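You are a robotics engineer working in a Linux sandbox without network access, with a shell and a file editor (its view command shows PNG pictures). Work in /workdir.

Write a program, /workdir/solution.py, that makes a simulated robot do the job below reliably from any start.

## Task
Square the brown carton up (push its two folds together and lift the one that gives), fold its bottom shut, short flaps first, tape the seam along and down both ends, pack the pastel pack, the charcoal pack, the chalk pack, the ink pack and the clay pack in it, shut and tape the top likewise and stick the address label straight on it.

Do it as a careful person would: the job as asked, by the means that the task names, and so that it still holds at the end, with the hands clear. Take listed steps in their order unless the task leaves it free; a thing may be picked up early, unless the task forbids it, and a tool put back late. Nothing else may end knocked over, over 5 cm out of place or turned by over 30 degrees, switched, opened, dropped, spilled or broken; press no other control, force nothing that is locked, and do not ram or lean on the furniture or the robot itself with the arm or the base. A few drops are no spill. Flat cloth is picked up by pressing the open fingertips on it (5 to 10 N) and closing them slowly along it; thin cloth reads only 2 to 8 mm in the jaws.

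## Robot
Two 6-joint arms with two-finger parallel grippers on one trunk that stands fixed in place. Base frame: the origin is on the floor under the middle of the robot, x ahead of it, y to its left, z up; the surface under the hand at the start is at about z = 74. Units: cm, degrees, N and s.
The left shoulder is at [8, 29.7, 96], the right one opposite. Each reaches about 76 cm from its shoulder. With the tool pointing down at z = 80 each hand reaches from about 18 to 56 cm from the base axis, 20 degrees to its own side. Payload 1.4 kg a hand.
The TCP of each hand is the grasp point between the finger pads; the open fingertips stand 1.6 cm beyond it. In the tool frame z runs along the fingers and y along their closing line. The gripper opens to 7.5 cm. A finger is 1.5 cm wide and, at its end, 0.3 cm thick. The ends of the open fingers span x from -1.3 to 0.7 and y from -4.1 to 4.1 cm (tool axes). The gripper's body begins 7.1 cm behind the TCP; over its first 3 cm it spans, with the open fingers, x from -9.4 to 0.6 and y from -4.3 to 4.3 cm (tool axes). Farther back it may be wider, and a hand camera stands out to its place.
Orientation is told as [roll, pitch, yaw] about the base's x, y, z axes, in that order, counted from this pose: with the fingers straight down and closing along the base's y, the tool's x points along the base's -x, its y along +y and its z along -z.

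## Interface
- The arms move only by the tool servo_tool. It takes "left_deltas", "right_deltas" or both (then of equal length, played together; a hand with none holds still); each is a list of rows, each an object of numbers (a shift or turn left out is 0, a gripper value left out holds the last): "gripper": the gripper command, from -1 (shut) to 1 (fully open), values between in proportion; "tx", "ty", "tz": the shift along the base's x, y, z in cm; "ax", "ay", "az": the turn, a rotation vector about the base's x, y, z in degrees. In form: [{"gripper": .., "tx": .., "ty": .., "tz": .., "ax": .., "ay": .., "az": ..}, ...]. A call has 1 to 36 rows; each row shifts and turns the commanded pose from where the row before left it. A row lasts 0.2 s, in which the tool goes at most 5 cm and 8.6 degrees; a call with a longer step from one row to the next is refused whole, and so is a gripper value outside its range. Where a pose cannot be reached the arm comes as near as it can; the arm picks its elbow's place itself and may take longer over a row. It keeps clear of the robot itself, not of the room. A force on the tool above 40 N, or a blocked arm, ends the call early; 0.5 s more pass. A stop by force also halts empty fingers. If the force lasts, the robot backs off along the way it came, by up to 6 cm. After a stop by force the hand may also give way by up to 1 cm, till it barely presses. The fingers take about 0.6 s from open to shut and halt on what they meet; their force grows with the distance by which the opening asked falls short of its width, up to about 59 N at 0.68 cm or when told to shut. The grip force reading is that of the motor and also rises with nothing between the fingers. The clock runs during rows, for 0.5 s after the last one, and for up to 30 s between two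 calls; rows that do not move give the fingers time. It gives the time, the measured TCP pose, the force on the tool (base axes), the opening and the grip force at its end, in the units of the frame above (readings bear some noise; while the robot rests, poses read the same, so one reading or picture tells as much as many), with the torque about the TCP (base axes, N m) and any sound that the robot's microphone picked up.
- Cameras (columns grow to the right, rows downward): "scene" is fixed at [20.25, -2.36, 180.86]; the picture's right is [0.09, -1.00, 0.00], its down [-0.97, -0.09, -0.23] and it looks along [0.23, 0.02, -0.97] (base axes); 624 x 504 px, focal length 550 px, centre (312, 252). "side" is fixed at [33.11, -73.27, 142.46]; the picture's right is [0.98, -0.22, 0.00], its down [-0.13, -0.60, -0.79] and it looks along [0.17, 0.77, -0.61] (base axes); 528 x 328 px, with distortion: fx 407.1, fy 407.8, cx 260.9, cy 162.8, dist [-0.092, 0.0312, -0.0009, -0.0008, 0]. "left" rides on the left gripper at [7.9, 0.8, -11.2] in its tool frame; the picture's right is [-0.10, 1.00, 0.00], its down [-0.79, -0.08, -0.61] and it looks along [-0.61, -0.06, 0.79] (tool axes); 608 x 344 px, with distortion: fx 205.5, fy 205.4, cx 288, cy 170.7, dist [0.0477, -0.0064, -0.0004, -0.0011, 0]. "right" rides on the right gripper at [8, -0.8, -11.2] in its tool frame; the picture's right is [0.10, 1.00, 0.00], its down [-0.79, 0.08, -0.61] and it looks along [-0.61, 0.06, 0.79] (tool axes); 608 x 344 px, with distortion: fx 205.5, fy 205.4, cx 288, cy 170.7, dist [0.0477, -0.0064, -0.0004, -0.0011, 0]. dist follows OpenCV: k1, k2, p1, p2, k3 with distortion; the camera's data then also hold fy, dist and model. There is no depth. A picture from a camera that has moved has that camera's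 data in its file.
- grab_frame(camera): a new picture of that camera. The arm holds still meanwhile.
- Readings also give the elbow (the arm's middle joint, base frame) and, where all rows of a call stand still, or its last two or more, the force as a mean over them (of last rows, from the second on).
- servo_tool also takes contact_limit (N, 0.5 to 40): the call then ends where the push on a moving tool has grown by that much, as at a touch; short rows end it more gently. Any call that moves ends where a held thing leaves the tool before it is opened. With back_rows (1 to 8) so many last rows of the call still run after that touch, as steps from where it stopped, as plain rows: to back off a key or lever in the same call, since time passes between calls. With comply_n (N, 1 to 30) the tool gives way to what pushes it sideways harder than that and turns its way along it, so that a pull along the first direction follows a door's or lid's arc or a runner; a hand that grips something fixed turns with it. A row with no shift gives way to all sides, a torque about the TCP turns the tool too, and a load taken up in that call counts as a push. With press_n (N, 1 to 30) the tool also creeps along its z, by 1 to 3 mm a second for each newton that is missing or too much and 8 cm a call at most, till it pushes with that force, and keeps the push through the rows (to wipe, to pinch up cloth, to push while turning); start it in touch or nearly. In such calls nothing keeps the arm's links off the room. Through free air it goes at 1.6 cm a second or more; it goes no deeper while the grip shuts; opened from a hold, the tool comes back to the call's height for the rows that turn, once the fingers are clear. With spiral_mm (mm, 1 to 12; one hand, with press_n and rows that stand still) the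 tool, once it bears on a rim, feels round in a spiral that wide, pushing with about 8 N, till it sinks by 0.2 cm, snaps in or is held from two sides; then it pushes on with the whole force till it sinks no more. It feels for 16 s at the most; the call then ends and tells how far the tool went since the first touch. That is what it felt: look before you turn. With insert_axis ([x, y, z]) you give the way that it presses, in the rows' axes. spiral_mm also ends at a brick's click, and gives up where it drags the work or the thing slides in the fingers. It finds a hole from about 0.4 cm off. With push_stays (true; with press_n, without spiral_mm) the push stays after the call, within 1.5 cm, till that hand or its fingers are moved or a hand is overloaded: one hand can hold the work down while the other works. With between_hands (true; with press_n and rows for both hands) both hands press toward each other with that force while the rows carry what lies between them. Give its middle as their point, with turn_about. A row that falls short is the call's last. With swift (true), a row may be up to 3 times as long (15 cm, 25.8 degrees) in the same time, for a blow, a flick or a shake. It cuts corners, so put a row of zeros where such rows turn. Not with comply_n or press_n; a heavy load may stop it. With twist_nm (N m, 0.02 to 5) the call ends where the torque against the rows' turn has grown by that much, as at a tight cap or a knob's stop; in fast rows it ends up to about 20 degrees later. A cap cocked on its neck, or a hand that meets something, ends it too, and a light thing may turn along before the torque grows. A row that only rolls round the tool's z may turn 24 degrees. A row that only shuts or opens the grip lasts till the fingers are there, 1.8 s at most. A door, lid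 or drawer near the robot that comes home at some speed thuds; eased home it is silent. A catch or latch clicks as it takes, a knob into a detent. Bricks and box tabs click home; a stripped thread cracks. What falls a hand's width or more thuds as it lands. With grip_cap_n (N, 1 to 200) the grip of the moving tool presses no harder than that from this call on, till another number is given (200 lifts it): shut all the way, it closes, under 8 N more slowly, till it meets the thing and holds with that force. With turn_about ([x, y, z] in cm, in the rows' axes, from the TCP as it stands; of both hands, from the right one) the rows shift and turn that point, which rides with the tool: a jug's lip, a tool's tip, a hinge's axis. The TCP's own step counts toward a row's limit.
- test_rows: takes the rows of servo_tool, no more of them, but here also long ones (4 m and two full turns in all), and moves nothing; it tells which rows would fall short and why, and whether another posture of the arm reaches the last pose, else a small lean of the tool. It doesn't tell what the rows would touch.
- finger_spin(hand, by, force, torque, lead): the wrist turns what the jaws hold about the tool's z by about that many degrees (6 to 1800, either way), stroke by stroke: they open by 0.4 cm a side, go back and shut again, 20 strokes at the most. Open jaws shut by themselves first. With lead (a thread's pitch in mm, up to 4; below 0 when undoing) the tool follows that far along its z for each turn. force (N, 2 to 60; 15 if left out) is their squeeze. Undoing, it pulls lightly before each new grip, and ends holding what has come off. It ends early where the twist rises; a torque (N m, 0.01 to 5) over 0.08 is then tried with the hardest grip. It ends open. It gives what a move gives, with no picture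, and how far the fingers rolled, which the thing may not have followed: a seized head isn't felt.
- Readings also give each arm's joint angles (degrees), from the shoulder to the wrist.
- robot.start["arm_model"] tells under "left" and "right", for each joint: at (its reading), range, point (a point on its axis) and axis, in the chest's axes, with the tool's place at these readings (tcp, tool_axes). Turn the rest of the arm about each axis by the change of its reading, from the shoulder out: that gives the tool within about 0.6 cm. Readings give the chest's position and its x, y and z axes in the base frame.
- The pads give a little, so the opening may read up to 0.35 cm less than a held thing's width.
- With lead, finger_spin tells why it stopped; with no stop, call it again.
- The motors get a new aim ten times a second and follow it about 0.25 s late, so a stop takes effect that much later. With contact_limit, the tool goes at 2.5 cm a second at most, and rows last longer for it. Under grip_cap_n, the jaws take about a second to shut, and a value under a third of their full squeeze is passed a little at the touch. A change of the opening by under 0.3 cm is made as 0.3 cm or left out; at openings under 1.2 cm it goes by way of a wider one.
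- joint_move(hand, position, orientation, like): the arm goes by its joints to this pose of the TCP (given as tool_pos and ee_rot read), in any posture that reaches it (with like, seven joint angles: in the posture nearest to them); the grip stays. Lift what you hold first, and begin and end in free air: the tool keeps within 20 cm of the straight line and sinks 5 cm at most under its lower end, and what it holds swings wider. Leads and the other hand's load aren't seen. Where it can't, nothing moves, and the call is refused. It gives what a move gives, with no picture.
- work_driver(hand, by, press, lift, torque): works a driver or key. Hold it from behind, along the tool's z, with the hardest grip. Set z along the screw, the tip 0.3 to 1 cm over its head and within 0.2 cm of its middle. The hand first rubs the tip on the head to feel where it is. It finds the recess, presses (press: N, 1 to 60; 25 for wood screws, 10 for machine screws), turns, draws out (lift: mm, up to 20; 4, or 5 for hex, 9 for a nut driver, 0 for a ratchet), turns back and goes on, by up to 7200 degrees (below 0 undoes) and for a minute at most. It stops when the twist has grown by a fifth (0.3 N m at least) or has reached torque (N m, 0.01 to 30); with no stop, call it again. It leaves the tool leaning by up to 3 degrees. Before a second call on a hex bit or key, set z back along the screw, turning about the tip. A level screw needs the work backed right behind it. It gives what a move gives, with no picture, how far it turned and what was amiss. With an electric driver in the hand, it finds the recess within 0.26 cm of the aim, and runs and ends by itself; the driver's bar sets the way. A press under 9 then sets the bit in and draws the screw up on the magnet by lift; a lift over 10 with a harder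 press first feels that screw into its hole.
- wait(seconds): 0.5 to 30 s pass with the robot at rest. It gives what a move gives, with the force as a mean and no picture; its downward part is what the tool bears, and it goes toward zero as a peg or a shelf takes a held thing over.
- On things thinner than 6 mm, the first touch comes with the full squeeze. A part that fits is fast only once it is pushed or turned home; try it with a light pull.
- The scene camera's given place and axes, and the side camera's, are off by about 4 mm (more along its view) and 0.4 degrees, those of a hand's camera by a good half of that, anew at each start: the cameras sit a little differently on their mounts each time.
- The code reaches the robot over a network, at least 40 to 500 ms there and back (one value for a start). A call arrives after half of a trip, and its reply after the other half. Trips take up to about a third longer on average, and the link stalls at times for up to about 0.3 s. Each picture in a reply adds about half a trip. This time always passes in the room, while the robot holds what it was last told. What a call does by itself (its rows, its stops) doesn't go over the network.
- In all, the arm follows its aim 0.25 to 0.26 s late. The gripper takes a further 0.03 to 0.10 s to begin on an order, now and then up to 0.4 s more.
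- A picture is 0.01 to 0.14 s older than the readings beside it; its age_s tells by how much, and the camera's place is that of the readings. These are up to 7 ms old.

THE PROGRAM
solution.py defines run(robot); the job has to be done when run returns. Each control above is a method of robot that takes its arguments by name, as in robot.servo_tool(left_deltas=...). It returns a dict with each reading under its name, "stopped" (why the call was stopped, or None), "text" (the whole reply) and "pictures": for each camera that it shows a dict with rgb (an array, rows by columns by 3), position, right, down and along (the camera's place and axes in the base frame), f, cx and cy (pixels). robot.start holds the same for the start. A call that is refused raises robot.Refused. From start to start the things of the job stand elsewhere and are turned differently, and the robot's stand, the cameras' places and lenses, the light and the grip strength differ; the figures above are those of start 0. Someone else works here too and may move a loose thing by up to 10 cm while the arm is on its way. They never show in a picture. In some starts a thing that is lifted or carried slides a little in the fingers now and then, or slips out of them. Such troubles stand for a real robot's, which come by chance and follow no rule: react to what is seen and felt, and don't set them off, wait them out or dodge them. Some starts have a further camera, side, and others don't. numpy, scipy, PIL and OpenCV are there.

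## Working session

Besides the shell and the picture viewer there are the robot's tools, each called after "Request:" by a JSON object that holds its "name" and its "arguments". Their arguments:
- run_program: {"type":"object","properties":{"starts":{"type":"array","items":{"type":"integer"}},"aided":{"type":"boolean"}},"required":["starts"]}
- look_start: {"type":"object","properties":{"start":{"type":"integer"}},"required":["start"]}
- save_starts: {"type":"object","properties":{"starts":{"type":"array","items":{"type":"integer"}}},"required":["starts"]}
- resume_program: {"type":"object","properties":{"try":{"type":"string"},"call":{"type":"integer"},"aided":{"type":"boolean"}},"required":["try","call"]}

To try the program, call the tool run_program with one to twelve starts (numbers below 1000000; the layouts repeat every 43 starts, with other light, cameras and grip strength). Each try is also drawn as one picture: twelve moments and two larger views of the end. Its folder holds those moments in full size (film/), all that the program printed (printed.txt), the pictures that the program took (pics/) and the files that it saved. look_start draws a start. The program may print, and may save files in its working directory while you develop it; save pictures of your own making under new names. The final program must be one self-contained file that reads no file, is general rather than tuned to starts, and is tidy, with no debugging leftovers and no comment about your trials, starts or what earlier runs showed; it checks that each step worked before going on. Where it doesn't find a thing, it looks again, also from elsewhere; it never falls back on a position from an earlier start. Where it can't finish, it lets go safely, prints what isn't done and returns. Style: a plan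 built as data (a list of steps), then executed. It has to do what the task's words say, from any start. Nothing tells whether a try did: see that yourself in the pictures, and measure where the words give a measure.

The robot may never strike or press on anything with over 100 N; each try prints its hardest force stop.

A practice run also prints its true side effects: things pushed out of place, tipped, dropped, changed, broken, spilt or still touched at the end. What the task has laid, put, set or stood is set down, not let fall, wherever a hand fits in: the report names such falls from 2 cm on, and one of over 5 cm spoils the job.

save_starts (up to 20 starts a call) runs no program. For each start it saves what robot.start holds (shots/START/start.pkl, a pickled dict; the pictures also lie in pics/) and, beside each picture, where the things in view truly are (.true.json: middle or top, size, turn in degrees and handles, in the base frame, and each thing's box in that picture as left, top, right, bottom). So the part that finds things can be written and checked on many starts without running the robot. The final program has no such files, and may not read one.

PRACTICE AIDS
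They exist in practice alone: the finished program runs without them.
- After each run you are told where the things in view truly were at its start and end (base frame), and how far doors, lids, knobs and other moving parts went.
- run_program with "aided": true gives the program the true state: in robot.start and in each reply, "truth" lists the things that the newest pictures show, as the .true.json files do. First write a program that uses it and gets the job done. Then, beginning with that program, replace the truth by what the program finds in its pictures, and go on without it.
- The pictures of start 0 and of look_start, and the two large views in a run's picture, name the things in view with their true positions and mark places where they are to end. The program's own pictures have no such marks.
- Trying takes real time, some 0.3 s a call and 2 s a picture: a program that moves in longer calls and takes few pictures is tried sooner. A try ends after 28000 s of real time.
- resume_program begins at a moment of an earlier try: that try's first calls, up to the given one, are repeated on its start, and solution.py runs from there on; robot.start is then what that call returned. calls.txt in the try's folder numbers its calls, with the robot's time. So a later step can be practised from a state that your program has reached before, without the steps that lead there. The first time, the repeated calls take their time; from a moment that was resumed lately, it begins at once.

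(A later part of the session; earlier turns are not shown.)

```bash
cd /workdir; cat parts/p2*; cat parts/p3*
```

```text
# ---------------------------------------------------------------- pictures

# Hues as (log red/green, log blue/green), counted from the blue mat's.
HUES = {
    "mat": [(0, 0), (0.08, -0.03), (-0.06, 0.04)],
    "grey": [(0.24, -0.17), (0.32, -0.25)],
    "brown": [(0.48, -0.48), (0.56, -0.58)],
    "orange": [(0.7, -0.72), (0.82, -0.95), (0.92, -1.3)],
    "yellow": [(0.42, -0.9), (0.5, -1.3)],
    "red": [(0.72, -0.3), (1.0, -0.34), (1.35, -0.5)],
    "green": [(0.05, -0.42), (-0.15, -0.56), (-0.35, -0.72)],
    "blue": [(0.1, 0.17), (0, 0.3), (-0.12, 0.45)],
}
COLOURS = list(HUES) + ["dark", "white", "hidden"]
HIDDEN = COLOURS.index("hidden")
MAT_TONE = vec(-0.25, 0.16, 4.7)
CORNERS = np.array([(x, y, z) for x in (-1, 1) for y in (-1, 1) for z in (-1, 1)])


def colour_map(rgb):
    """For each pixel, its place in COLOURS."""
    log = np.log(cv2.GaussianBlur(rgb.astype(np.float32), (0, 0), 0.6) + 4)
    tone = np.stack([log[..., 0] - log[..., 1], log[..., 2] - log[..., 1], log.mean(-1)], -1)
    mat = (norm(tone[..., :2] - MAT_TONE[:2]) < 0.2) & (tone[..., 2] > 3.8)
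    tone -= np.median(tone[mat], 0) if mat.sum() > 3000 else MAT_TONE
    colours = np.argmin([np.min([np.hypot(tone[..., 0] - a, tone[..., 1] - b) for a, b in hues], 0) for hues in HUES.values()], 0)
    mat = (norm(tone[..., :2]) < 0.1).astype(np.float32)
    light = tone[..., 2] - cv2.blur(mat * tone[..., 2], (51, 51)) / (cv2.blur(mat, (51, 51)) + 0.02)
    grey = colours == COLOURS.index("grey")
    colours[grey & (light < -0.3)] = COLOURS.index("dark")
    colours[grey & (light > 0.3)] = COLOURS.index("white")
    return colours.astype(np.uint8)


def corners(solid):
    centre, rotation, half = solid
    return centre + (CORNERS * half) @ rotation.T


def hand_parts(pose, width):
    """The fingers and the gripper's body as convex sets of points."""
    finger = np.array([(x, y, z) for z, wide, thick in ((1.8, 1.2, 0.5), (-4.5, 7, 2.4), (-7.1, 9, 2.4))
                       for x in (0.9, -wide) for y in (width / 2 - 0.15, width / 2 + thick)])
    body = corners(block((-4.4, 0, -8.6), (5.2, 5.5, 1.7)))
    return [pose[0] + part @ pose[1].T for part in (finger, finger * (1, -1, 1), body)]


class View:
    """A picture sorted into colours, with the robot's own arms blanked."""

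    def __init__(self, picture, rig=None, correction=UNMOVED):
        rotation = Rotation.from_matrix(np.array([picture[name] for name in ("right", "down", "along")]).T).as_matrix()
        self.origin, self.axes = compose(correction, (vec(*picture["position"]), rotation))
        self.focal = vec(picture["f"], picture.get("fy", picture["f"]))
        self.centre = vec(picture["cx"], picture["cy"])
        self.rgb = picture["rgb"]
        if "dist" in picture:
            matrix = np.array([(self.focal[0], 0, self.centre[0]), (0, self.focal[1], self.centre[1]), (0, 0, 1)])
            self.rgb = cv2.undistort(self.rgb, matrix, vec(*picture["dist"]))
        self.colours = colour_map(self.rgb)
        hidden = (self.rgb.max(-1) == 0).astype(np.uint8) if "dist" in picture else np.zeros_like(self.colours)
        for hand in SIDE if rig else ():
            pose = rig.pose(hand)
            hidden |= self.outline(hand_parts(pose, rig.width(hand)))
            if norm(pose[0] - self.origin) > 15:
                centres, radii = arm_balls(hand, inverse(hand, *pose)[0], hand_balls(0)[-4:])
                for pixel, depth, radius in zip(self.project(centres), self.depth(centres), radii + 1):
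                    if depth > radius:
                        cv2.circle(hidden, tuple(pixel.astype(int).tolist()), int(self.focal[0] * radius / depth), 1, -1)
        self.colours[hidden > 0] = HIDDEN

    def depth(self, points):
        return (points - self.origin) @ self.axes[:, 2]

    def project(self, points):
        local = (points - self.origin) @ self.axes
        return self.centre + self.focal * np.clip(local[..., :2] / np.maximum(local[..., 2:], 0.5), -20, 20)

    def on_level(self, pixels, z):
        """Where the sight lines of pixels meet a height."""
        rays = np.concatenate([(pixels - self.centre) / self.focal, np.ones_like(pixels[..., :1])], -1) @ self.axes.T
        return self.origin + rays * (z - self.origin[2]) / np.minimum(rays[..., 2:], -1e-3)

    def weights(self, other=0.0, **weights):
        return np.array([weights.get(name, 0 if name == "hidden" else other) for name in COLOURS], np.float32)[self.colours]

    def colour_at(self, points):
        pixels = self.project(points).round().astype(int)
        inside = ((pixels >= 0) & (pixels < self.colours.shape[::-1])).all(-1)
        pixels = pixels * inside[..., None]
        return np.array(COLOURS)[np.where(inside, self.colours[pixels[..., 1], pixels[..., 0]], HIDDEN)]

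    def outline(self, parts):
        """The pixels that convex sets of points cover."""
        mask = np.zeros_like(self.colours)
        for part in parts:
            if self.depth(part).max() > 1:
                cv2.fillConvexPoly(mask, cv2.convexHull((self.project(part) * 16).round().astype(np.int32)), 1, shift=4)
        return mask

    def blank(self, *solids):
        self.colours[self.outline([corners(solid) for solid in solids]) > 0] = HIDDEN

    def share(self, parts, *colours):
        """The part of an outline's visible pixels that has one of these colours, and their number."""
        seen = self.colours[(self.outline(parts) > 0) & (self.colours != HIDDEN)]
        return np.isin(seen, [COLOURS.index(name) for name in colours]).sum() / max(len(seen), 1), len(seen)

    def patches(self, z, least, *colours):
        """The points, at a height, of each patch of these colours that covers so many square cm; largest first."""
        mask = np.isin(self.colours, [COLOURS.index(name) for name in colours]).astype(np.uint8)
        mask = cv2.morphologyEx(cv2.morphologyEx(mask, cv2.MORPH_OPEN, np.ones((2, 2))), cv2.MORPH_CLOSE, np.ones((3, 3)))
        count, labels, stats, _ = cv2.connectedComponentsWithStats(mask)
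        found = []
        for label in 1 + np.flatnonzero(stats[1:, 4] > 12):
            points = self.on_level(np.argwhere(labels == label)[:, ::-1].astype(float), z)
            area = np.sum(self.depth(points) ** 3) / self.focal.prod() / (self.origin[2] - z)
            if area > least:
                found.append((area, points))
        return [points for _, points in sorted(found, key=lambda item: -item[0])]

    def spots(self, z, apart, *colours):
        """The thickest spots of these colours, at a height and so far apart."""
        mask = np.isin(self.colours, [COLOURS.index(name) for name in colours]).astype(np.uint8)
        thickness = cv2.distanceTransform(cv2.morphologyEx(mask, cv2.MORPH_CLOSE, np.ones((2, 2))), cv2.DIST_L2, 5)
        rows, columns = np.nonzero((thickness >= cv2.dilate(thickness, np.ones((7, 7)))) & (thickness > 1.5))
        points = self.on_level(np.stack([columns, rows], -1).astype(float), z)
        sizes, found = thickness[rows, columns] * self.depth(points) / self.focal[0], []
        for i in np.argsort(-sizes):
            if 0.45 < sizes[i] < 5 and all(norm(points[i, :2] - other) > apart for other in found):
                found.append(points[i, :2])
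        return found

    def fit(self, layers, starts, steps, doubt=lambda values: 0):
        """The values with which a shape best covers its colours.

        Each layer is a function from values to convex parts, with a weight for each pixel.
        """
        def cost(values):
            return doubt(values) - sum(cv2.sumElems(cv2.copyTo(weights, self.outline(shape(values))))[0] for shape, weights in layers)

        def refine(values, scale):
            simplex = values + scale * np.vstack([np.zeros(len(steps)), np.diag(steps)])
            return minimize(cost, values, method="Nelder-Mead", options=dict(initial_simplex=simplex, xatol=0.1 * scale, fatol=1e9)).x

        best = min((refine(values, 1) for values in sorted((vec(*start) for start in starts), key=cost)[:4]), key=cost)
        return refine(refine(best, 0.5), 0.25)

# ---------------------------------------------------------------- the things; a place is (x, y, yaw)

PACKS = {"pastel": ("orange", vec(8.5, 5.6, 2.4)), "charcoal": ("dark", vec(10, 4, 2.2)),
         "chalk": ("green", vec(8.2, 5.2, 2.8)), "ink": ("blue", vec(6.2, 4.2, 4)), "clay": ("red", vec(7, 4.5, 2.4))}
LABEL, LABEL_Z = vec(11.4, 7.6, 0), 81.5
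GUN_Z, ROLL, ROLLER, GUN_WEIGHT_AT = 76.9, vec(13, 2.6, 0), vec(23.5, -3.5, 0), vec(11, 1, 0)
HANDLE = block((0.3, 0, 0), (6.3, 1.15, 1.5))
HALF_LONG, HALF_SHORT, FLAP = 11.2, 7.7, 7.5
FLAPS = ("left", "right", "near", "far")
BOTTOM_UP, UPRIGHT, LID = 91.3, 83.9, 0.55  # the heights of the upper short flaps' creases, and of the shut lid over them


def on(place, local, z=0):
    """Points given in a place's own axes, their heights counted from z."""
    return vec(place[0], place[1], z) + np.asarray(local) @ turn(Z, place[2]).T


def standing(place, size, floor=TABLE):
    return block((place[0], place[1], floor + size[2] / 2), vec(*size) / 2, turn(Z, place[2]))


def disc(centre, radius, low, high):
    return np.array([centre + vec(radius * cos(a), radius * sin(a), z) for a in range(0, 360, 20) for z in (low, high)])


def flat_panels(place):
    panels = ((7.5, 22, 25.3, 0.2), (-11, 15, 24.5, 0.4), (11, 15, 24.5, 0.8), (-7.5, 22, 25.3, 1.1))
    return [block(on(place, (s, 0, up), TABLE), (long / 2, wide / 2, 0.18), turn(Z, place[2])) for s, long, wide, up in panels]


def flat_shape(place):
    return [corners(panel) for panel in flat_panels(place)]


def gun_handle(place):
    return [on(place, corners(HANDLE), GUN_Z), on(place, disc(ROLL, 3.6, 2.7, 2.8), GUN_Z)]


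def gun_roll(place):
    return [on(place, disc(ROLL, 5.3, -2.4, 2.4), GUN_Z)]


def label_shape(place, z=LABEL_Z):
    return [corners(standing(place, LABEL, z))]


def middle(points):
    return points[:, :2].mean(0)


def find_flat(view, near=None):
    """The place of the flat carton; its yaw runs along its length, to the left."""
    weights = view.weights(brown=1, mat=-1)
    spots = [near[:2]] if near is not None else [middle(p) for p in view.patches(TABLE, 60, "brown") if middle(p)[0] < 70]
    starts = [(x + dx, y + dy, yaw) for x, y in spots[:3] for dx in (-4, 0, 4) for dy in (-4, 0, 4) for yaw in range(50, 131, 10)]
    if starts:
        place = view.fit([(flat_shape, weights)], starts, (2, 2, 5))
        if view.share(flat_shape(place), "brown")[0] > 0.85:
            return place
    return None


def axes(place):
    """The ways along the carton to its left end, and across it away from the robot."""
    return turn(Z, place[2]) @ X, turn(Z, place[2]) @ -Y


def tube_shape(place):
    """The walls of the squared carton that lies on a long side; a fourth value is the angle at its corners."""
    along, across = axes(place)
    foot = [at_height(place, TABLE) + side * HALF_LONG * along for side in (-1, 1)]
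    ring = foot + [point + 2 * HALF_SHORT * (sin(place[3]) * Z + cos(place[3]) * along) for point in foot[::-1]]
    return [np.array([point + end * across for point in (ring[i - 1], ring[i]) for end in (-12.4, 12.4)]) for i in range(4)]


def carton_shape(place, crease, flaps):
    """The standing carton with its flaps folded by these angles; a fourth value is the angle at its corners."""
    a, b = turn(Z, place[2] + (90 - place[3]) / 2) @ X * HALF_LONG, turn(Z, place[2] + (90 + place[3]) / 2) @ X * HALF_SHORT
    parts, floor = [], []
    for out, edge, angle in zip((a, -a, b, -b), (b, b, a, a), (flaps[name] for name in FLAPS)):
        rim = at_height(place, crease + 0.2) + out + np.array([edge, -edge])
        inward = -unit(out - edge * (out @ edge) / (edge @ edge))
        floor.append(rim - (crease + 0.2 - TABLE) * Z)
        parts += [np.vstack([rim, floor[-1]]), np.vstack([rim, rim + FLAP * (cos(angle) * Z + sin(angle) * inward)])]
    return parts + [np.vstack(floor)] * (crease == UPRIGHT)


def find_brown(view, shape, near, slack=4):
    """The place and corner angle with which a shape of the carton fits the picture."""
    weights = view.weights(brown=1, orange=0.5, mat=-1)
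    expected, scale = np.r_[near[:3], 90], vec(1, 1, 4, slack)
    far = [middle(patch) for patch in view.patches(TABLE + 10, 80, "brown", "orange") if norm(middle(patch) - near[:2]) < 25]
    for starts in ([expected + (x, y, yaw, 0) for x in (-2, 0, 2) for y in (-2, 0, 2) for yaw in (-10, 0, 10)],
                   [(x, y, near[2] + yaw, 90) for x, y in far[:2] for yaw in range(-90, 90, 15)]):
        if starts:
            place = view.fit([(shape, weights)], starts, (1, 1, 4, 4), lambda values: 4 * np.abs((values - expected) / scale).sum())
            bare, count = view.share(shape(place), "mat")
            brown = view.share(shape(place), "brown", "orange")[0]
            if bare < 0.06 and brown > 0.55 and count > 0.15 * view.outline(shape(place)).sum():
                return place
    return None


def find_pack(view, name, likely, floor=TABLE):
    """The place of a pack that lies flat at a height, at a spot that is likely."""
    colour, size = PACKS[name]

    def shape(place, grown=0):
        return [corners(standing(place, size + (grown, grown, 0), floor))]

    def band(place):
        return [on(place, size * [(x, y, 1) for x in (0.14, 0.42) for y in (-0.46, 0.46)], floor)]

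    body = view.weights(-1, **{"grey": 0.3, "white": 0.3, "brown": -0.7, colour: 1})
    layers = [(shape, 1.3 * body), (lambda place: shape(place, 1.6), -0.3 * body), (band, view.weights(white=0.7, **{colour: -0.7}))]
    best, best_mark = None, 0.55
    for x, y in [spot for spot in view.spots(floor + size[2], 4, colour) if likely(spot)][:8]:
        starts = [(x + d * cos(yaw), y + d * sin(yaw), yaw) for yaw in range(0, 360, 20) for d in (0, 1.5, 3)]
        place = view.fit(layers, starts, (1, 1, 8))
        (own, count), (wide, wide_count) = (view.share(shape(place, grown), colour, "white", "grey") for grown in (0, 2.4))
        spill = (wide * wide_count - own * count) / max(wide_count - count, 1)
        mark = min(own, 3 * view.share(shape(place), colour)[0], 0.2 + view.share(band(place), "white", "grey")[0],
                   1.3 * count / max(view.outline(shape(place)).sum(), 1)) - 0.6 * max(spill - 0.25, 0)
        if mark > best_mark:
            best, best_mark = place, mark
    return best


def find_gun(view, near=None):
    """The place of the tape gun's handle; its yaw points to the nose."""
    layers = [(gun_handle, view.weights(-1, red=1)), (gun_roll, view.weights(-1, red=0.5, orange=1, yellow=0.5, brown=0.4))]
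    spots = [middle(patch) for patch in view.patches(GUN_Z + 2, 8, "red")]
    starts = [(*(spot - turn(Z, yaw)[:2] @ part), yaw) for spot in spots for part in (0 * ROLL, ROLL) for yaw in range(-180, 180, 15)]
    starts = starts if near is None else [near] + [start for start in starts if norm(near[:2] - start[:2]) < 14]
    if starts:
        place = view.fit(layers, starts, (1, 1, 5))
        (red, count), (roll, _) = view.share(gun_handle(place)[:1], "red"), view.share(gun_roll(place), "red", "orange", "brown")
        if red > 0.7 and roll > 0.7 and count > 0.4 * view.outline(gun_handle(place)[:1]).sum() > 0:
            return place
    return None


def find_sway(view, gun):
    """How far sideways the roller of the carried gun lies from where it would with the gun at this pose."""
    def swayed(points, values):
        return gun[0] + ((points - 5 * X) @ turn(Y, values[1]).T + (5, values[2], values[0])) @ gun[1].T

    def shape(points):
        return lambda values: [swayed(points, values)]

    roll = shape(disc(ROLL, 5.3, -2.4, 2.4))
    layers = [(roll, view.weights(-1, orange=1, yellow=1, red=0.5, brown=-0.3, white=0)),
              (shape(corners(HANDLE)), view.weights(-1, red=1, dark=-0.05, grey=-0.1, orange=-0.2))]
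    values = view.fit(layers, [(0, pitch, 0) for pitch in (-7, 0, 7)], (0.5, 3, 0.7), lambda values: 3 * np.sum((values / (0.5, 5, 0.8)) ** 2))
    share, count = view.share(roll(values), "orange", "yellow", "red")
    return (swayed(ROLLER, values) - swayed(ROLLER, 0 * values)) @ gun[1][:, 2] if share > 0.4 and count > 300 else None


def find_label(view, z=LABEL_Z, near=None):
    """The place of the address label; its yaw runs along its length."""
    weights = view.weights(-1, white=1, grey=-0.2, dark=-0.5)
    best, best_mark = None, 0.45
    for patch in view.patches(z, 25, "white"):
        x, y = middle(patch)
        if np.ptp(patch, axis=0).max() > 20 or (norm(near[:2] - (x, y)) > 14 if near is not None else not (45 < x < 95 and -45 < y < 5)):
            continue
        place = view.fit([(lambda p: label_shape(p, z), weights)], [(x, y, yaw) for yaw in range(-90, 90, 10)], (1, 1, 5))
        rim = on(place, [(x, y, 0) for x in range(-2, 7) for y in (-4.8, 4.8)], z)
        mark = view.share(label_shape(place, z), "white", "grey")[0] - np.mean(view.colour_at(rim) == "white")
        if mark > best_mark:
            best, best_mark = vec(place[0], place[1], wrap(place[2], 180)), mark
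    return best


def find_room(view):
    """The table's front edge, and solids for the wall, the board and the cloth."""
    patches = view.patches(TABLE, 40, "mat")
    if not patches:
        raise Failed("the table is not in view")
    mat = np.vstack([patch for patch in patches if abs(middle(patch)[1] - 5) < 50 and 15 < middle(patch)[0] < 95])
    front, left = np.percentile(mat[:, 0], 0.3), np.percentile(mat[:, 1], 99.8)
    lines = np.arange(0, 31, 3)
    ends = np.array([np.max(mat[abs(mat[:, 1] - y) < 1, 0], initial=55) for y in lines])
    slope = np.median([(ends[j] - ends[i]) / (lines[j] - lines[i]) for j in range(len(lines)) for i in range(j)])
    board = (np.median(ends - slope * lines), 0, -np.degrees(np.arctan(np.clip(slope, -0.3, 0.3))))
    right = max([y for y in range(-20, 0) if view.colour_at(on(board, (3.5, y, 0), TABLE)) == "mat"], default=-20)
    solids = {"wall": block((50, max(left, 40) + 6, 110), (90, 5, 60)),
              "board": block(on(board, (5, right + 30, 95)), (5, 30, 21), turn(Z, board[2]))}
    cloth = [patch for patch in view.patches(TABLE + 2, 25, "yellow") if middle(patch)[1] < -30]
    low, high = np.percentile(cloth[0], (0.5, 99.5), axis=0) if cloth else (vec(35, -70, 76), vec(65, -42, 76))
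    solids["cloth"] = block((low + high) / 2, (high - low) / 2 + (0, 0, 3))
    return front, solids


def around(place, distance):
    return lambda spot: norm(spot - place[:2]) < distance
```

```bash
cd /workdir; cat parts/p4*; cat parts/p5*
```

```text
# ---------------------------------------------------------------- looking round

TIP = vec(0, 0, 1.6)
PARKED = {"left": (vec(11, 11, 99), turn(Z, -80) @ DOWN), "right": (vec(11, -47, 99), turn(Z, -80) @ DOWN)}
ASIDE = (vec(30, 28, 97), turn(Z, -40) @ DOWN)
# Joint angles, the same for both arms: high ones to search from, and unlike ones that show how far the joints are off.
LOOKOUTS = np.array([(0, 0, 82, 86, 90, 0), (25, 12, 72, 84, 90, -5), (15, -18, 100, 84, 90, 35)])
POSTURES = np.array([(-7, 41, 75, 75, 38, 0), (8, 17, 103, 34, 62, 67), (43, 24, 84, 55, 72, 89), (55, 25, 92, 68, 117, 41),
                     (20, 7, 117, 46, 91, 37), (34, -4, 134, 25, 113, -20), (29, 12, 112, 65, 95, -75), (21, 31, 77, 61, 91, -35)])
LASTING_ERRORS, PASSING_ERRORS = vec(1.5, 1.5, 1.5, 2.5, 2.5, 2.5, 1.2, 1.2, 0.8), vec(0.25, 0.25, 0.25, 0.6, 0.6, 0.5, 0.1, 0.1, 0.1)


def leaning(towards, lean, roll=0):
    """Tool axes with the fingers leant from straight down towards a heading; unrolled, the camera is underneath."""
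    return turn(Z, towards) @ turn(Y, -lean) @ DOWN @ turn(Z, roll)


def margin(hand, *poses):
    return inverse(hand, *stacked(poses))[1].min()


def footprint(place, size, z=TABLE + 1):
    """Points that cover a thing's outline at a height."""
    return on(place, [(x * size[0], y * size[1], 0) for x in np.linspace(-0.5, 0.5, 5) for y in (-0.5, 0, 0.5)], z)


class Job(Rig):
    """The robot with what it knows of the things."""

    def __init__(self, robot):
        super().__init__(robot)
        self.front, self.work, self.pack_taken_at, self.places = None, None, None, {}
        self.crease, self.flaps, self.grasp, self.anchors = BOTTOM_UP, dict.fromkeys(FLAPS, 0), None, set()
        self.solids["wall"] = block((50, 47, 110), (90, 5, 60))
        self.solids["things"] = block((60, 0, TABLE), (45, 70, 8))

    def picture(self, camera):
        return self.call("grab_frame", camera=camera)["pictures"][camera]

    def view(self, camera="scene"):
        picture = self.picture(camera)
        return View(picture, self, compose(self.pose(camera), undo(self.read_pose(camera))) if camera in SIDE else UNMOVED)

    def views(self, name):
        """Looks at a thing: first as the arms are, then with them out of the way, then from elsewhere."""
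        yield self.view()
        self.park(*[hand for hand in SIDE if not self.held[hand]])
        yield self.view()
        if "side" in self.robot.start["pictures"]:
            yield self.view("side")
        hand = "right" if name in ("gun", "label") else "left"
        for q in LOOKOUTS:
            if not self.held[hand] and self.clearance(hand, q) > 2:
                self.travel(hand, forward(hand, q)[:2], hold=2)
                yield self.view(hand)

    def park(self, *hands):
        for hand in hands:
            if norm(self.aim[hand][0] - PARKED[hand][0]) > 3:
                self.travel(hand, PARKED[hand])

    def room(self, hand, poses, width=0, ignore=()):
        """The least joint margin and the least gap of an arm at these poses."""
        q, margins = inverse(hand, *stacked(poses))
        return margins.min(), self.clearance(hand, q, width, ignore, other=False).min() if margins.min() > 0 else 0

    def gap(self, points, *ignore):
        return min(block_distance(solid, points).min() for name, solid in self.solids.items() if not name.startswith(("table", *ignore)))

    def note(self, name, place):
        """Keeps a thing's place, and its bulk as something to keep clear of."""
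        self.places[name] = place
        if name in PACKS:
            self.solids[name] = standing(place, PACKS[name][1])
        elif name == "flat":
            self.solids["carton"] = standing(place, (37.5, 25, 1.2))
        elif name == "tube":
            self.solids["carton"] = standing(place, (23.5, 25, 15.8))
        elif name == "carton":
            self.solids["carton"] = standing(place, (22.8, 15.8, self.crease + LID - TABLE + FLAP * cos(min(self.flaps.values()))))
        elif name == "label":
            self.solids["feeder"] = standing((*on(place, (2.6, 0, 0))[:2], place[2]), (12, 12, LABEL_Z - TABLE))
        elif name == "gun":
            self.solids["gun handle"] = standing((*on(place, (1, 0, 0))[:2], place[2]), (14, 2.4, 4.5))
            for yaw in (0, 60, 120):
                self.solids[f"gun roll {yaw}"] = standing((*on(place, ROLL)[:2], yaw), (9.8, 5.6, 5.6))
            self.solids["gun nose"] = standing((*on(place, (21, -2, 0))[:2], place[2]), (7.5, 5.5, 5.8))

    def forget(self, name):
        self.solids = {key: solid for key, solid in self.solids.items() if not key.startswith(name)}

    def on_table(self, spot):
        return self.front < spot[0] < self.front + 55 and -25 < spot[1] < 55 and all(
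            block_distance(self.solids[name], at_height(spot, TABLE + 2)) > -1 for name in ("wall", "board", "carton") if name in self.solids)

    def seek(self, view, name):
        """Looks for a thing in one picture, and notes it. Tells whether it was seen."""
        if name in PACKS:
            view.blank(*[(centre, rotation, half + 0.8) for key, (centre, rotation, half) in self.solids.items() if key.startswith(("feeder", "gun"))])
            place = find_pack(view, name, self.on_table)
        elif name == "tube":
            place = find_brown(view, tube_shape, self.places[name], 0.5)
        elif name == "carton":
            place = find_brown(view, lambda values: carton_shape(values, self.crease, self.flaps), self.places[name])
        elif name == "label":
            place = find_label(view)
        else:
            place = {"flat": find_flat, "gun": find_gun}[name](view, self.places.get(name))
        dbg(self, "seek", name, place)
        if place is not None:
            self.note(name, place)
        return place is not None

    def find(self, name):
        if not any(self.seek(view, name) for view in self.views(name)):
            raise Failed(f"the {name} is nowhere to be seen")
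        return self.places[name]

    def seek_near(self, name):
        """Looks at a pack with the left hand's camera, else from elsewhere. Tells how far it is from where it was."""
        known = self.places[name]
        place = find_pack(self.view("left"), name, around(known, 15))
        dbg(self, "seek near", name, place)
        if place is None:
            self.find(name)
            return np.inf
        self.note(name, place)
        return norm((place - known)[:2])

    def moved(self, name, by=1.5):
        """Looks again as the arms are, and tells whether a thing is no longer where it was."""
        known = self.places[name]
        return self.seek(self.view(), name) and max(norm(self.places[name][:2] - known[:2]), abs(self.places[name][2] - known[2]) / 5) > by


class Sighting:
    """A hand camera's picture, which tells how far the outlines of things on the mat lie from where they should."""

    def __init__(self, hand, pose, view):
        self.hand, self.view, self.q = hand, view, inverse(hand, *pose)[0]
        self.mount = compose(undo(pose), (view.origin, view.axes))
        mat, hidden = (view.colours == COLOURS.index("mat")).astype(np.uint8), view.colours == HIDDEN
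        mat = cv2.morphologyEx(cv2.morphologyEx(mat, cv2.MORPH_OPEN, np.ones((3, 3))), cv2.MORPH_CLOSE, np.ones((3, 3)))
        hidden[[0, -1]] = hidden[:, [0, -1]] = True
        mat = mat[tuple(distance_transform_edt(hidden, return_indices=True)[1])] > 0
        self.inside = cv2.GaussianBlur(np.where(mat, distance_transform_edt(mat) - 0.5, 0.5 - distance_transform_edt(~mat)), (0, 0), 1)
        self.free = distance_transform_edt(~hidden)

    def sample(self, image, points, errors):
        """A picture's values at points, for an arm with these errors."""
        self.view.origin, self.view.axes = compose(truly(self.hand, self.q, errors), self.mount)
        return map_coordinates(image, self.view.project(points).T[::-1], order=1, mode="nearest")

    def misses(self, solids, errors):
        """How far inside the mat the solids' outlines lie, in pixels, and how that grows with each error."""
        parts = [corners(solid) for solid in solids]
        points = np.vstack([np.linspace(part[i], part[i ^ bit], int(norm(part[i] - part[i ^ bit]) / 1.2) + 2)[1:-1]
                            for part in parts for i in range(8) for bit in (1, 2, 4) if i & bit])
        points = points[(self.sample(self.free, points, errors) > 3) & (self.view.depth(points) > 3)]
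        points = points[self.sample(cv2.distanceTransform(self.view.outline(parts), cv2.DIST_L2, 3), points, errors) < 1.1]
        slopes = [self.sample(self.inside, points, errors + step) - self.sample(self.inside, points, errors - step) for step in np.eye(9) / 10]
        return self.sample(self.inside, points, errors), 5 * np.array(slopes).T


def fit_errors(sightings, flat, packs):
    """How far an arm's joints and place are off, and the share of the outlines that then fits.

    Each posture has errors of its own besides, from play and sag.
    """
    spread = np.r_[LASTING_ERRORS, np.tile(PASSING_ERRORS, len(sightings))]
    values, pick = np.zeros(len(spread)), np.eye(len(spread)).reshape(-1, 9, len(spread))
    for scale in np.geomspace(12, 1, 16):
        normal, pull, fitting = np.diag(spread ** -2), -values / spread ** 2, []
        for each, mix in zip(sightings, pick[0] + pick[1:]):
            misses, slopes = each.misses(flat + packs * int(scale < 6), mix @ values)
            weighted = (slopes @ mix).T / (1 + (misses / scale) ** 2) ** 2 / (2 * scale) ** 2
            normal, pull = normal + weighted @ slopes @ mix, pull - weighted @ misses
            fitting += list(abs(misses) < 2)
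        values += np.linalg.solve(normal, pull)
    return values[:9], sum(fitting) / max(len(fitting), 200)


def calibrate(job, hand):
    """Looks at the things in several postures, and so learns where a hand truly is."""
    sightings = []
    for q in POSTURES:
        job.travel(hand, forward(hand, q)[:2], width=0, hold=2)
        picture = job.picture(hand)
        sightings.append(Sighting(hand, job.read_pose(hand), View(picture, job)))
    job.park(hand)
    errors, fitting = fit_errors(sightings, flat_panels(job.places["flat"]), [job.solids[name] for name in PACKS])
    dbg(job, "errors", errors, 100 * fitting)
    if job.moved("flat", 0.8) or fitting < 0.35:
        raise Failed(f"the {hand} hand's pictures do not agree with the scene camera's")
    job.errors[hand] = errors
    job.aim[hand] = job.corrected(hand, job.asked[hand])


def choose_work_place(job):
    """The spot where the carton can turn freely, in good reach and with room for the gun's nose at its right end."""
    def cost(spot):
        outline = np.vstack([footprint((*spot, yaw), (22.8, 15.8)) for yaw in (90, 120, TAPING_YAW)])
        nose = on((*spot, TAPING_YAW), [(s, 0, 5) for s in (-14, -17)], TABLE)
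        return (norm((spot - (40.5, 0)) * (1, 0.7)) + 4 * max(0, job.front + 9.5 - spot[0])
                + 4 * max(0, 2 - job.gap(outline, "carton", "mount", "gun", *PACKS)) + 4 * max(0, 3 - job.gap(nose, "carton", "gun", *PACKS)))

    return min((vec(x, y) for x in np.arange(39, 44, 0.5) for y in np.arange(-2, 2.6, 0.5)), key=cost)


def survey(job):
    """Finds the room and all the things."""
    job.park(*SIDE)
    view = job.view()
    job.front, solids = find_room(view)
    job.solids.update(solids)
    for name in [name for name in ("flat", "label", "gun", *PACKS) if not job.seek(view, name)]:
        job.find(name)
    job.forget("things")
    job.places["gun home"], job.work = job.places["gun"], choose_work_place(job)
    dbg(job, "work", job.work, job.front)


# ---------------------------------------------------------------- squaring the carton and standing it up

JAWS, PITCH = 3.5, 15
SHUT_TIP, OUTER_TIP = vec(-0.3, 0, 1.6), vec(-0.3, JAWS / 2, 1.6)
FOLDING_YAW, TAPING_YAW = 105, 153


def fold_axes(hand, yaw, lean, pitch=0):
    """Tool axes for a fold. A hand that would lean towards the robot is pitched forward, to spare its wrist."""
    pitch = max(pitch, max(88 - yaw, 0) * max(lean - 30, 0) / 22)
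    return turn(Z, yaw - 90) @ turn(X, -lean * SIDE[hand]) @ turn(Y, -pitch) @ DOWN


def notch(angle):
    """Where a corner of this angle lies between the half open fingers."""
    return vec(-0.3, 0, 1.6 - JAWS / 2 * cos(angle / 2) / sin(angle / 2))


def beside_folds(place, aside, up):
    along, across = axes(place)
    middle = at_height(place, TABLE + up) + aside * across
    return {hand: placing(SHUT_TIP, middle + 20 * side * along, fold_axes(hand, place[2], 32 * (side > 0))) for hand, side in SIDE.items()}


def reach_folds(job):
    """Sets the shut fingertips on the table beside the two folds. Tells how far from their middle they are."""
    def mark(aside):
        rooms = [job.room(hand, [pose, shifted(pose, 4 * Z)], 0, ("table", "carton"))
                 for hand, pose in beside_folds(job.places["flat"], aside, 0).items()]
        return sum(min(joints, 10) / 3 + 2 * min(gap, 1.2) for joints, gap in rooms) - 0.15 * abs(aside)

    for _ in range(3):
        aside = max(np.arange(-3.5, 3.6, 0.5), key=mark)
        for hand, pose in beside_folds(job.places["flat"], aside, 7).items():
            job.travel(hand, pose, width=0, hold=1)
        if not job.moved("flat"):
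            break
    for up, speed in ((2, 1.2), (-0.6, 0.3)):
        job.follow({hand: [shifted(pose, job.aim[hand][0] - job.pose(hand)[0])]
                    for hand, pose in beside_folds(job.places["flat"], aside, up).items()}, speed, hold=1)
    dbg(job, "touch", aside, mark(aside), [job.spot(hand, SHUT_TIP) for hand in SIDE], job.force("left"), job.force("right"))
    if max(job.spot(hand, SHUT_TIP)[2] for hand in SIDE) > TABLE + 1.5:
        raise Failed("a fingertip found no room beside its fold")
    return aside


class Folds:
    """Pushes the flat carton's folds together between a fingertip of each hand."""

    def __init__(self, job, spot):
        self.job, self.spots, self.yaw = job, {"left": spot, "right": SHUT_TIP}, job.places["flat"][2]
        self.along = axes(job.places["flat"])[0]
        self.left = self.tip("left")
        self.right = at_height(self.left - 37.4 * self.along, self.tip("right")[2] + 0.1)

    def tip(self, hand):
        return self.job.spot(hand, self.spots[hand])

    def squeeze(self, force, lean, tilt=0, down=0):
        """Pushes with the left fold lifted to a tilt, and tells how far apart the fingertips are."""
        left = self.left - 37 * (1 - cos(tilt)) * self.along + 37 * sin(tilt) * Z
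        push = force * unit(self.right - left)
        self.job.follow({"left": [bearing("left", self.spots["left"], left, fold_axes("left", self.yaw, lean), push - down * Z)],
                         "right": [self.pusher(-push)]}, speed=1, spin=3, hold=1)
        return norm(self.tip("left") - self.tip("right"))

    def pusher(self, force):
        return bearing("right", SHUT_TIP, self.right, fold_axes("right", self.yaw, 0), force - Z)

    def buckle(self, lean, down):
        """Pushes ever harder while lifting the left fold. Tells whether it gave."""
        self.job.line("right", self.pusher(3 * self.along), speed=1, hold=1)
        gaps = [self.squeeze(7, lean, down=down)]
        dbg(self.job, "height", self.tip("left")[2] - self.left[2])
        self.left, self.right = self.tip("left"), self.tip("right")
        for force in range(8, 27, 3):
            gaps.append(self.squeeze(force, lean + 25, 18))
            if gaps[-1] < max(gaps) - 1:
                break
        dbg(self.job, "gaps", force, vec(*gaps), "truth")
        return 1 < max(gaps) - gaps[-1] < 3.5

    def lay_down(self, lean):
        self.squeeze(5, lean + 25, 18)
        self.left, self.right = self.left - 2 * self.along, self.right - 2 * self.along
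        self.squeeze(4, lean, 1)
        self.left, self.right = self.left + 1.2 * self.along + 0.3 * Z, self.right - 0.8 * self.along
        self.squeeze(0, lean, 1)


def raise_tip(job, height):
    level = job.pose("left")[0][2] + height
    for _ in range(10):
        if level - job.pose("left")[0][2] > 0.07:
            job.shift("left", Z * min(level - job.pose("left")[0][2] + 0.15, 0.5), hold=1)


def loosen(job, height):
    """Makes the creases give for the first time: a fingertip at this height has to meet the left fold at its very hinge."""
    raise_tip(job, height)
    folds = Folds(job, SHUT_TIP)
    gave = folds.buckle(32, 0 if height else 2)
    folds.lay_down(32)
    return gave


def straddle_fold(job, floor):
    """Brings the left hand's half open fingers over the left fold, the outer one just over the table."""
    tip, yaw = job.spot("left", SHUT_TIP), job.places["flat"][2]
    over, down = (placing(OUTER_TIP, at_height(tip, floor + up), fold_axes("left", yaw, 15)) for up in (3, 0.2))
    job.line("left", shifted(job.aim["left"], 3 * Z), over, width=JAWS, hold=2)
    job.line("left", shifted(down, job.aim["left"][0] - job.pose("left")[0]), speed=0.5, hold=1)
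    job.settle("left", down[0], 0.15)
    dbg(job, "straddled", job.spot("left", OUTER_TIP)[2] - floor, "truth")


def wall_way(yaw, angle):
    return cos(angle) * axes((0, 0, yaw))[0] + sin(angle) * Z


def lying_spot(job):
    return vec(min(job.work[0], job.front + 22.5), job.work[1], TABLE)


def on_corner(foot, yaw, angle, seat, push=None):
    """The left hand's aim with the lifted fold between its fingers, and its force; the right fold is at the foot."""
    corner = foot + 15.3 * wall_way(yaw, 0) + 22.2 * wall_way(yaw, angle)
    force = min(12, 0.15 * norm(foot - corner) / sin(angle)) * unit(foot - corner) if push is None else push * wall_way(yaw, angle + 90)
    force, share = force - seat * wall_way(yaw, angle), min(1, (angle - 35) / 45)
    rotation = fold_axes("left", yaw, min(60, 90 - angle / 2), PITCH * share)
    return bearing("left", (1 - share) * OUTER_TIP + share * notch(angle), corner, rotation, force), force


def open_up(job, aside):
    """Opens the buckled carton while sliding it to the work place. Tells where its right fold then is."""
    start, first = at_height(job.spot("right", SHUT_TIP), TABLE + 0.6), job.places["flat"][2]
    end = lying_spot(job) + vec(aside, -4, 0.6)
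    for angle, share, lean, seat, push in ((50, 0.2, 4, 1, None), (65, 0.6, 15, 1, None), (80, 1, 28, 1, None), (88, 1, 30, 3, 1.5)):
        foot, yaw = start + share * (end - start), first + share * (90 - first)
        aim, force = on_corner(foot, yaw, angle, seat, push)
        pusher = bearing("right", SHUT_TIP, foot, fold_axes("right", yaw, lean), (0.7 - force @ wall_way(yaw, 0)) * wall_way(yaw, 0) - 0.7 * Z)
        job.follow({"left": [aim], "right": [pusher]}, speed=1.5, spin=3)
        dbg(job, "opening", angle, job.spot("right", SHUT_TIP) - foot, "truth")
    foot = at_height(job.spot("right", SHUT_TIP), TABLE + 0.5)
    job.shift("right", 5 * Z - 6 * Y, speed=2)
    job.solids["carton"] = standing((foot[0] - aside, foot[1] + HALF_SHORT, 90), (16.5, 25, 22.8))
    job.park("right")
    return foot


def set_creases(job, foot):
    """Pushes the carton past square and onto a long side, and holds it there till its creases have set. It springs back to square."""
    def on_top(angle, force):
        point = foot + 15.3 * (sin(angle) * Z + (0.7 * cos(angle) - 0.7) * Y)
        return bearing("left", OUTER_TIP, point, fold_axes("left", 90, 5 + angle / 2, PITCH), -force * Z)

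    job.line("left", *[on_corner(foot, 90, angle, 3, 1.5)[0] for angle in (105, 120, 132)], speed=2, spin=4)
    dbg(job, "leant", job.spot("left", notch(132)) - foot, "truth")
    job.line("left", on_top(45, 6), speed=1.2, spin=4)
    job.wait(20)
    height = job.spot("left", OUTER_TIP)[2] - TABLE
    dbg(job, "bent", job.spot("left", OUTER_TIP) - foot, "truth")
    job.line("left", on_top(60, 2), on_top(75, 0), on_top(90, 0), shifted(on_top(90, 0), 5 * Z), speed=1.5, hold=2)
    job.note("tube", vec(lying_spot(job)[0], foot[1] - 2, 90))
    if abs(height - 11.3) > 2:
        raise Failed("the carton got away while its creases were bent")


def square(job):
    for height in (0, 0.3, 0.45):
        job.find("flat")
        aside = reach_folds(job)
        floor = job.spot("left", SHUT_TIP)[2]
        if loosen(job, height):
            straddle_fold(job, floor)
            folds = Folds(job, OUTER_TIP)
            if folds.buckle(15, 0):
                set_creases(job, open_up(job, aside))
                job.find("tube")
                return
            folds.lay_down(15)
        job.follow({hand: [shifted(job.aim[hand], 7 * Z)] for hand in SIDE})
    raise Failed("neither fold gave")


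def flap_pinch(centre, yaw, tipped, lead, depth=5):
    """The pose that holds the upper flap of the lying carton when that is tipped up by an angle."""
    body = turn(Z, yaw - 90) @ turn(Y, tipped)
    flap = body @ turn(Y, lead)
    return placing(TIP, centre + body @ vec(-4.7, 2.5, 7.5) - (FLAP - depth) * flap[:, 0], flap @ turn(Z, -48) @ frame(X, Y))


def stand_up(job):
    """Takes the carton by a bottom flap and stands it on its top flaps."""
    def entering(depth, lead, up):
        point, rotation = flap_pinch(centre, yaw, 0, 0, depth)
        return placing(TIP, point + rotation @ TIP + up * Z, turn(axes(place)[0], lead) @ rotation)

    job.park("right")
    for _ in range(3):
        place = job.places["tube"]
        centre, yaw = at_height(place, TABLE + HALF_SHORT + 0.1) + 2 * HALF_SHORT * cos(place[3]) * axes(place)[0], place[2]
        job.travel("left", entering(-3, 25, 2), width=OPEN, hold=1)
        if not job.moved("tube", 2):
            break
    job.line("left", entering(4.5, 20, 0.7), speed=1.5, hold=1)
    job.grip("left", 0, grip_cap_n=200)
    dbg(job, "pinched", job.width("left"), "truth")
    if not 0.1 < job.width("left") < 1:
        raise Failed("the fingers missed the flap")
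    path = []
    for tipped in range(10, 91, 8):
        share = np.interp(tipped, (16, 70), (0, 1))
        at = at_height(centre + share * (at_height(job.work, 0) - centre), TABLE + 2.5 + 12.5 * sin(tipped) + HALF_SHORT * cos(tipped))
        path.append(flap_pinch(at, yaw + share * (FOLDING_YAW - yaw), tipped, np.interp(tipped, (10, 45, 90), (15, 5, 10)), 4.5))
    job.line("left", *path, speed=2.5, spin=5, hold=2)
    dbg(job, "hung", "truth")
    stood = at_height(job.work, 86.4)
    job.line("left", flap_pinch(stood + 0.2 * Z, FOLDING_YAW, 90, 4, 4.5), flap_pinch(stood, FOLDING_YAW, 90, 0, 4.5), speed=1, spin=3, hold=1)
    job.grip("left", 3.75)
    job.line("left", flap_pinch(stood, FOLDING_YAW, 90, 0, -2.5), speed=2, hold=1)
    job.note("carton", vec(*job.work, FOLDING_YAW))
    job.find("carton")
```

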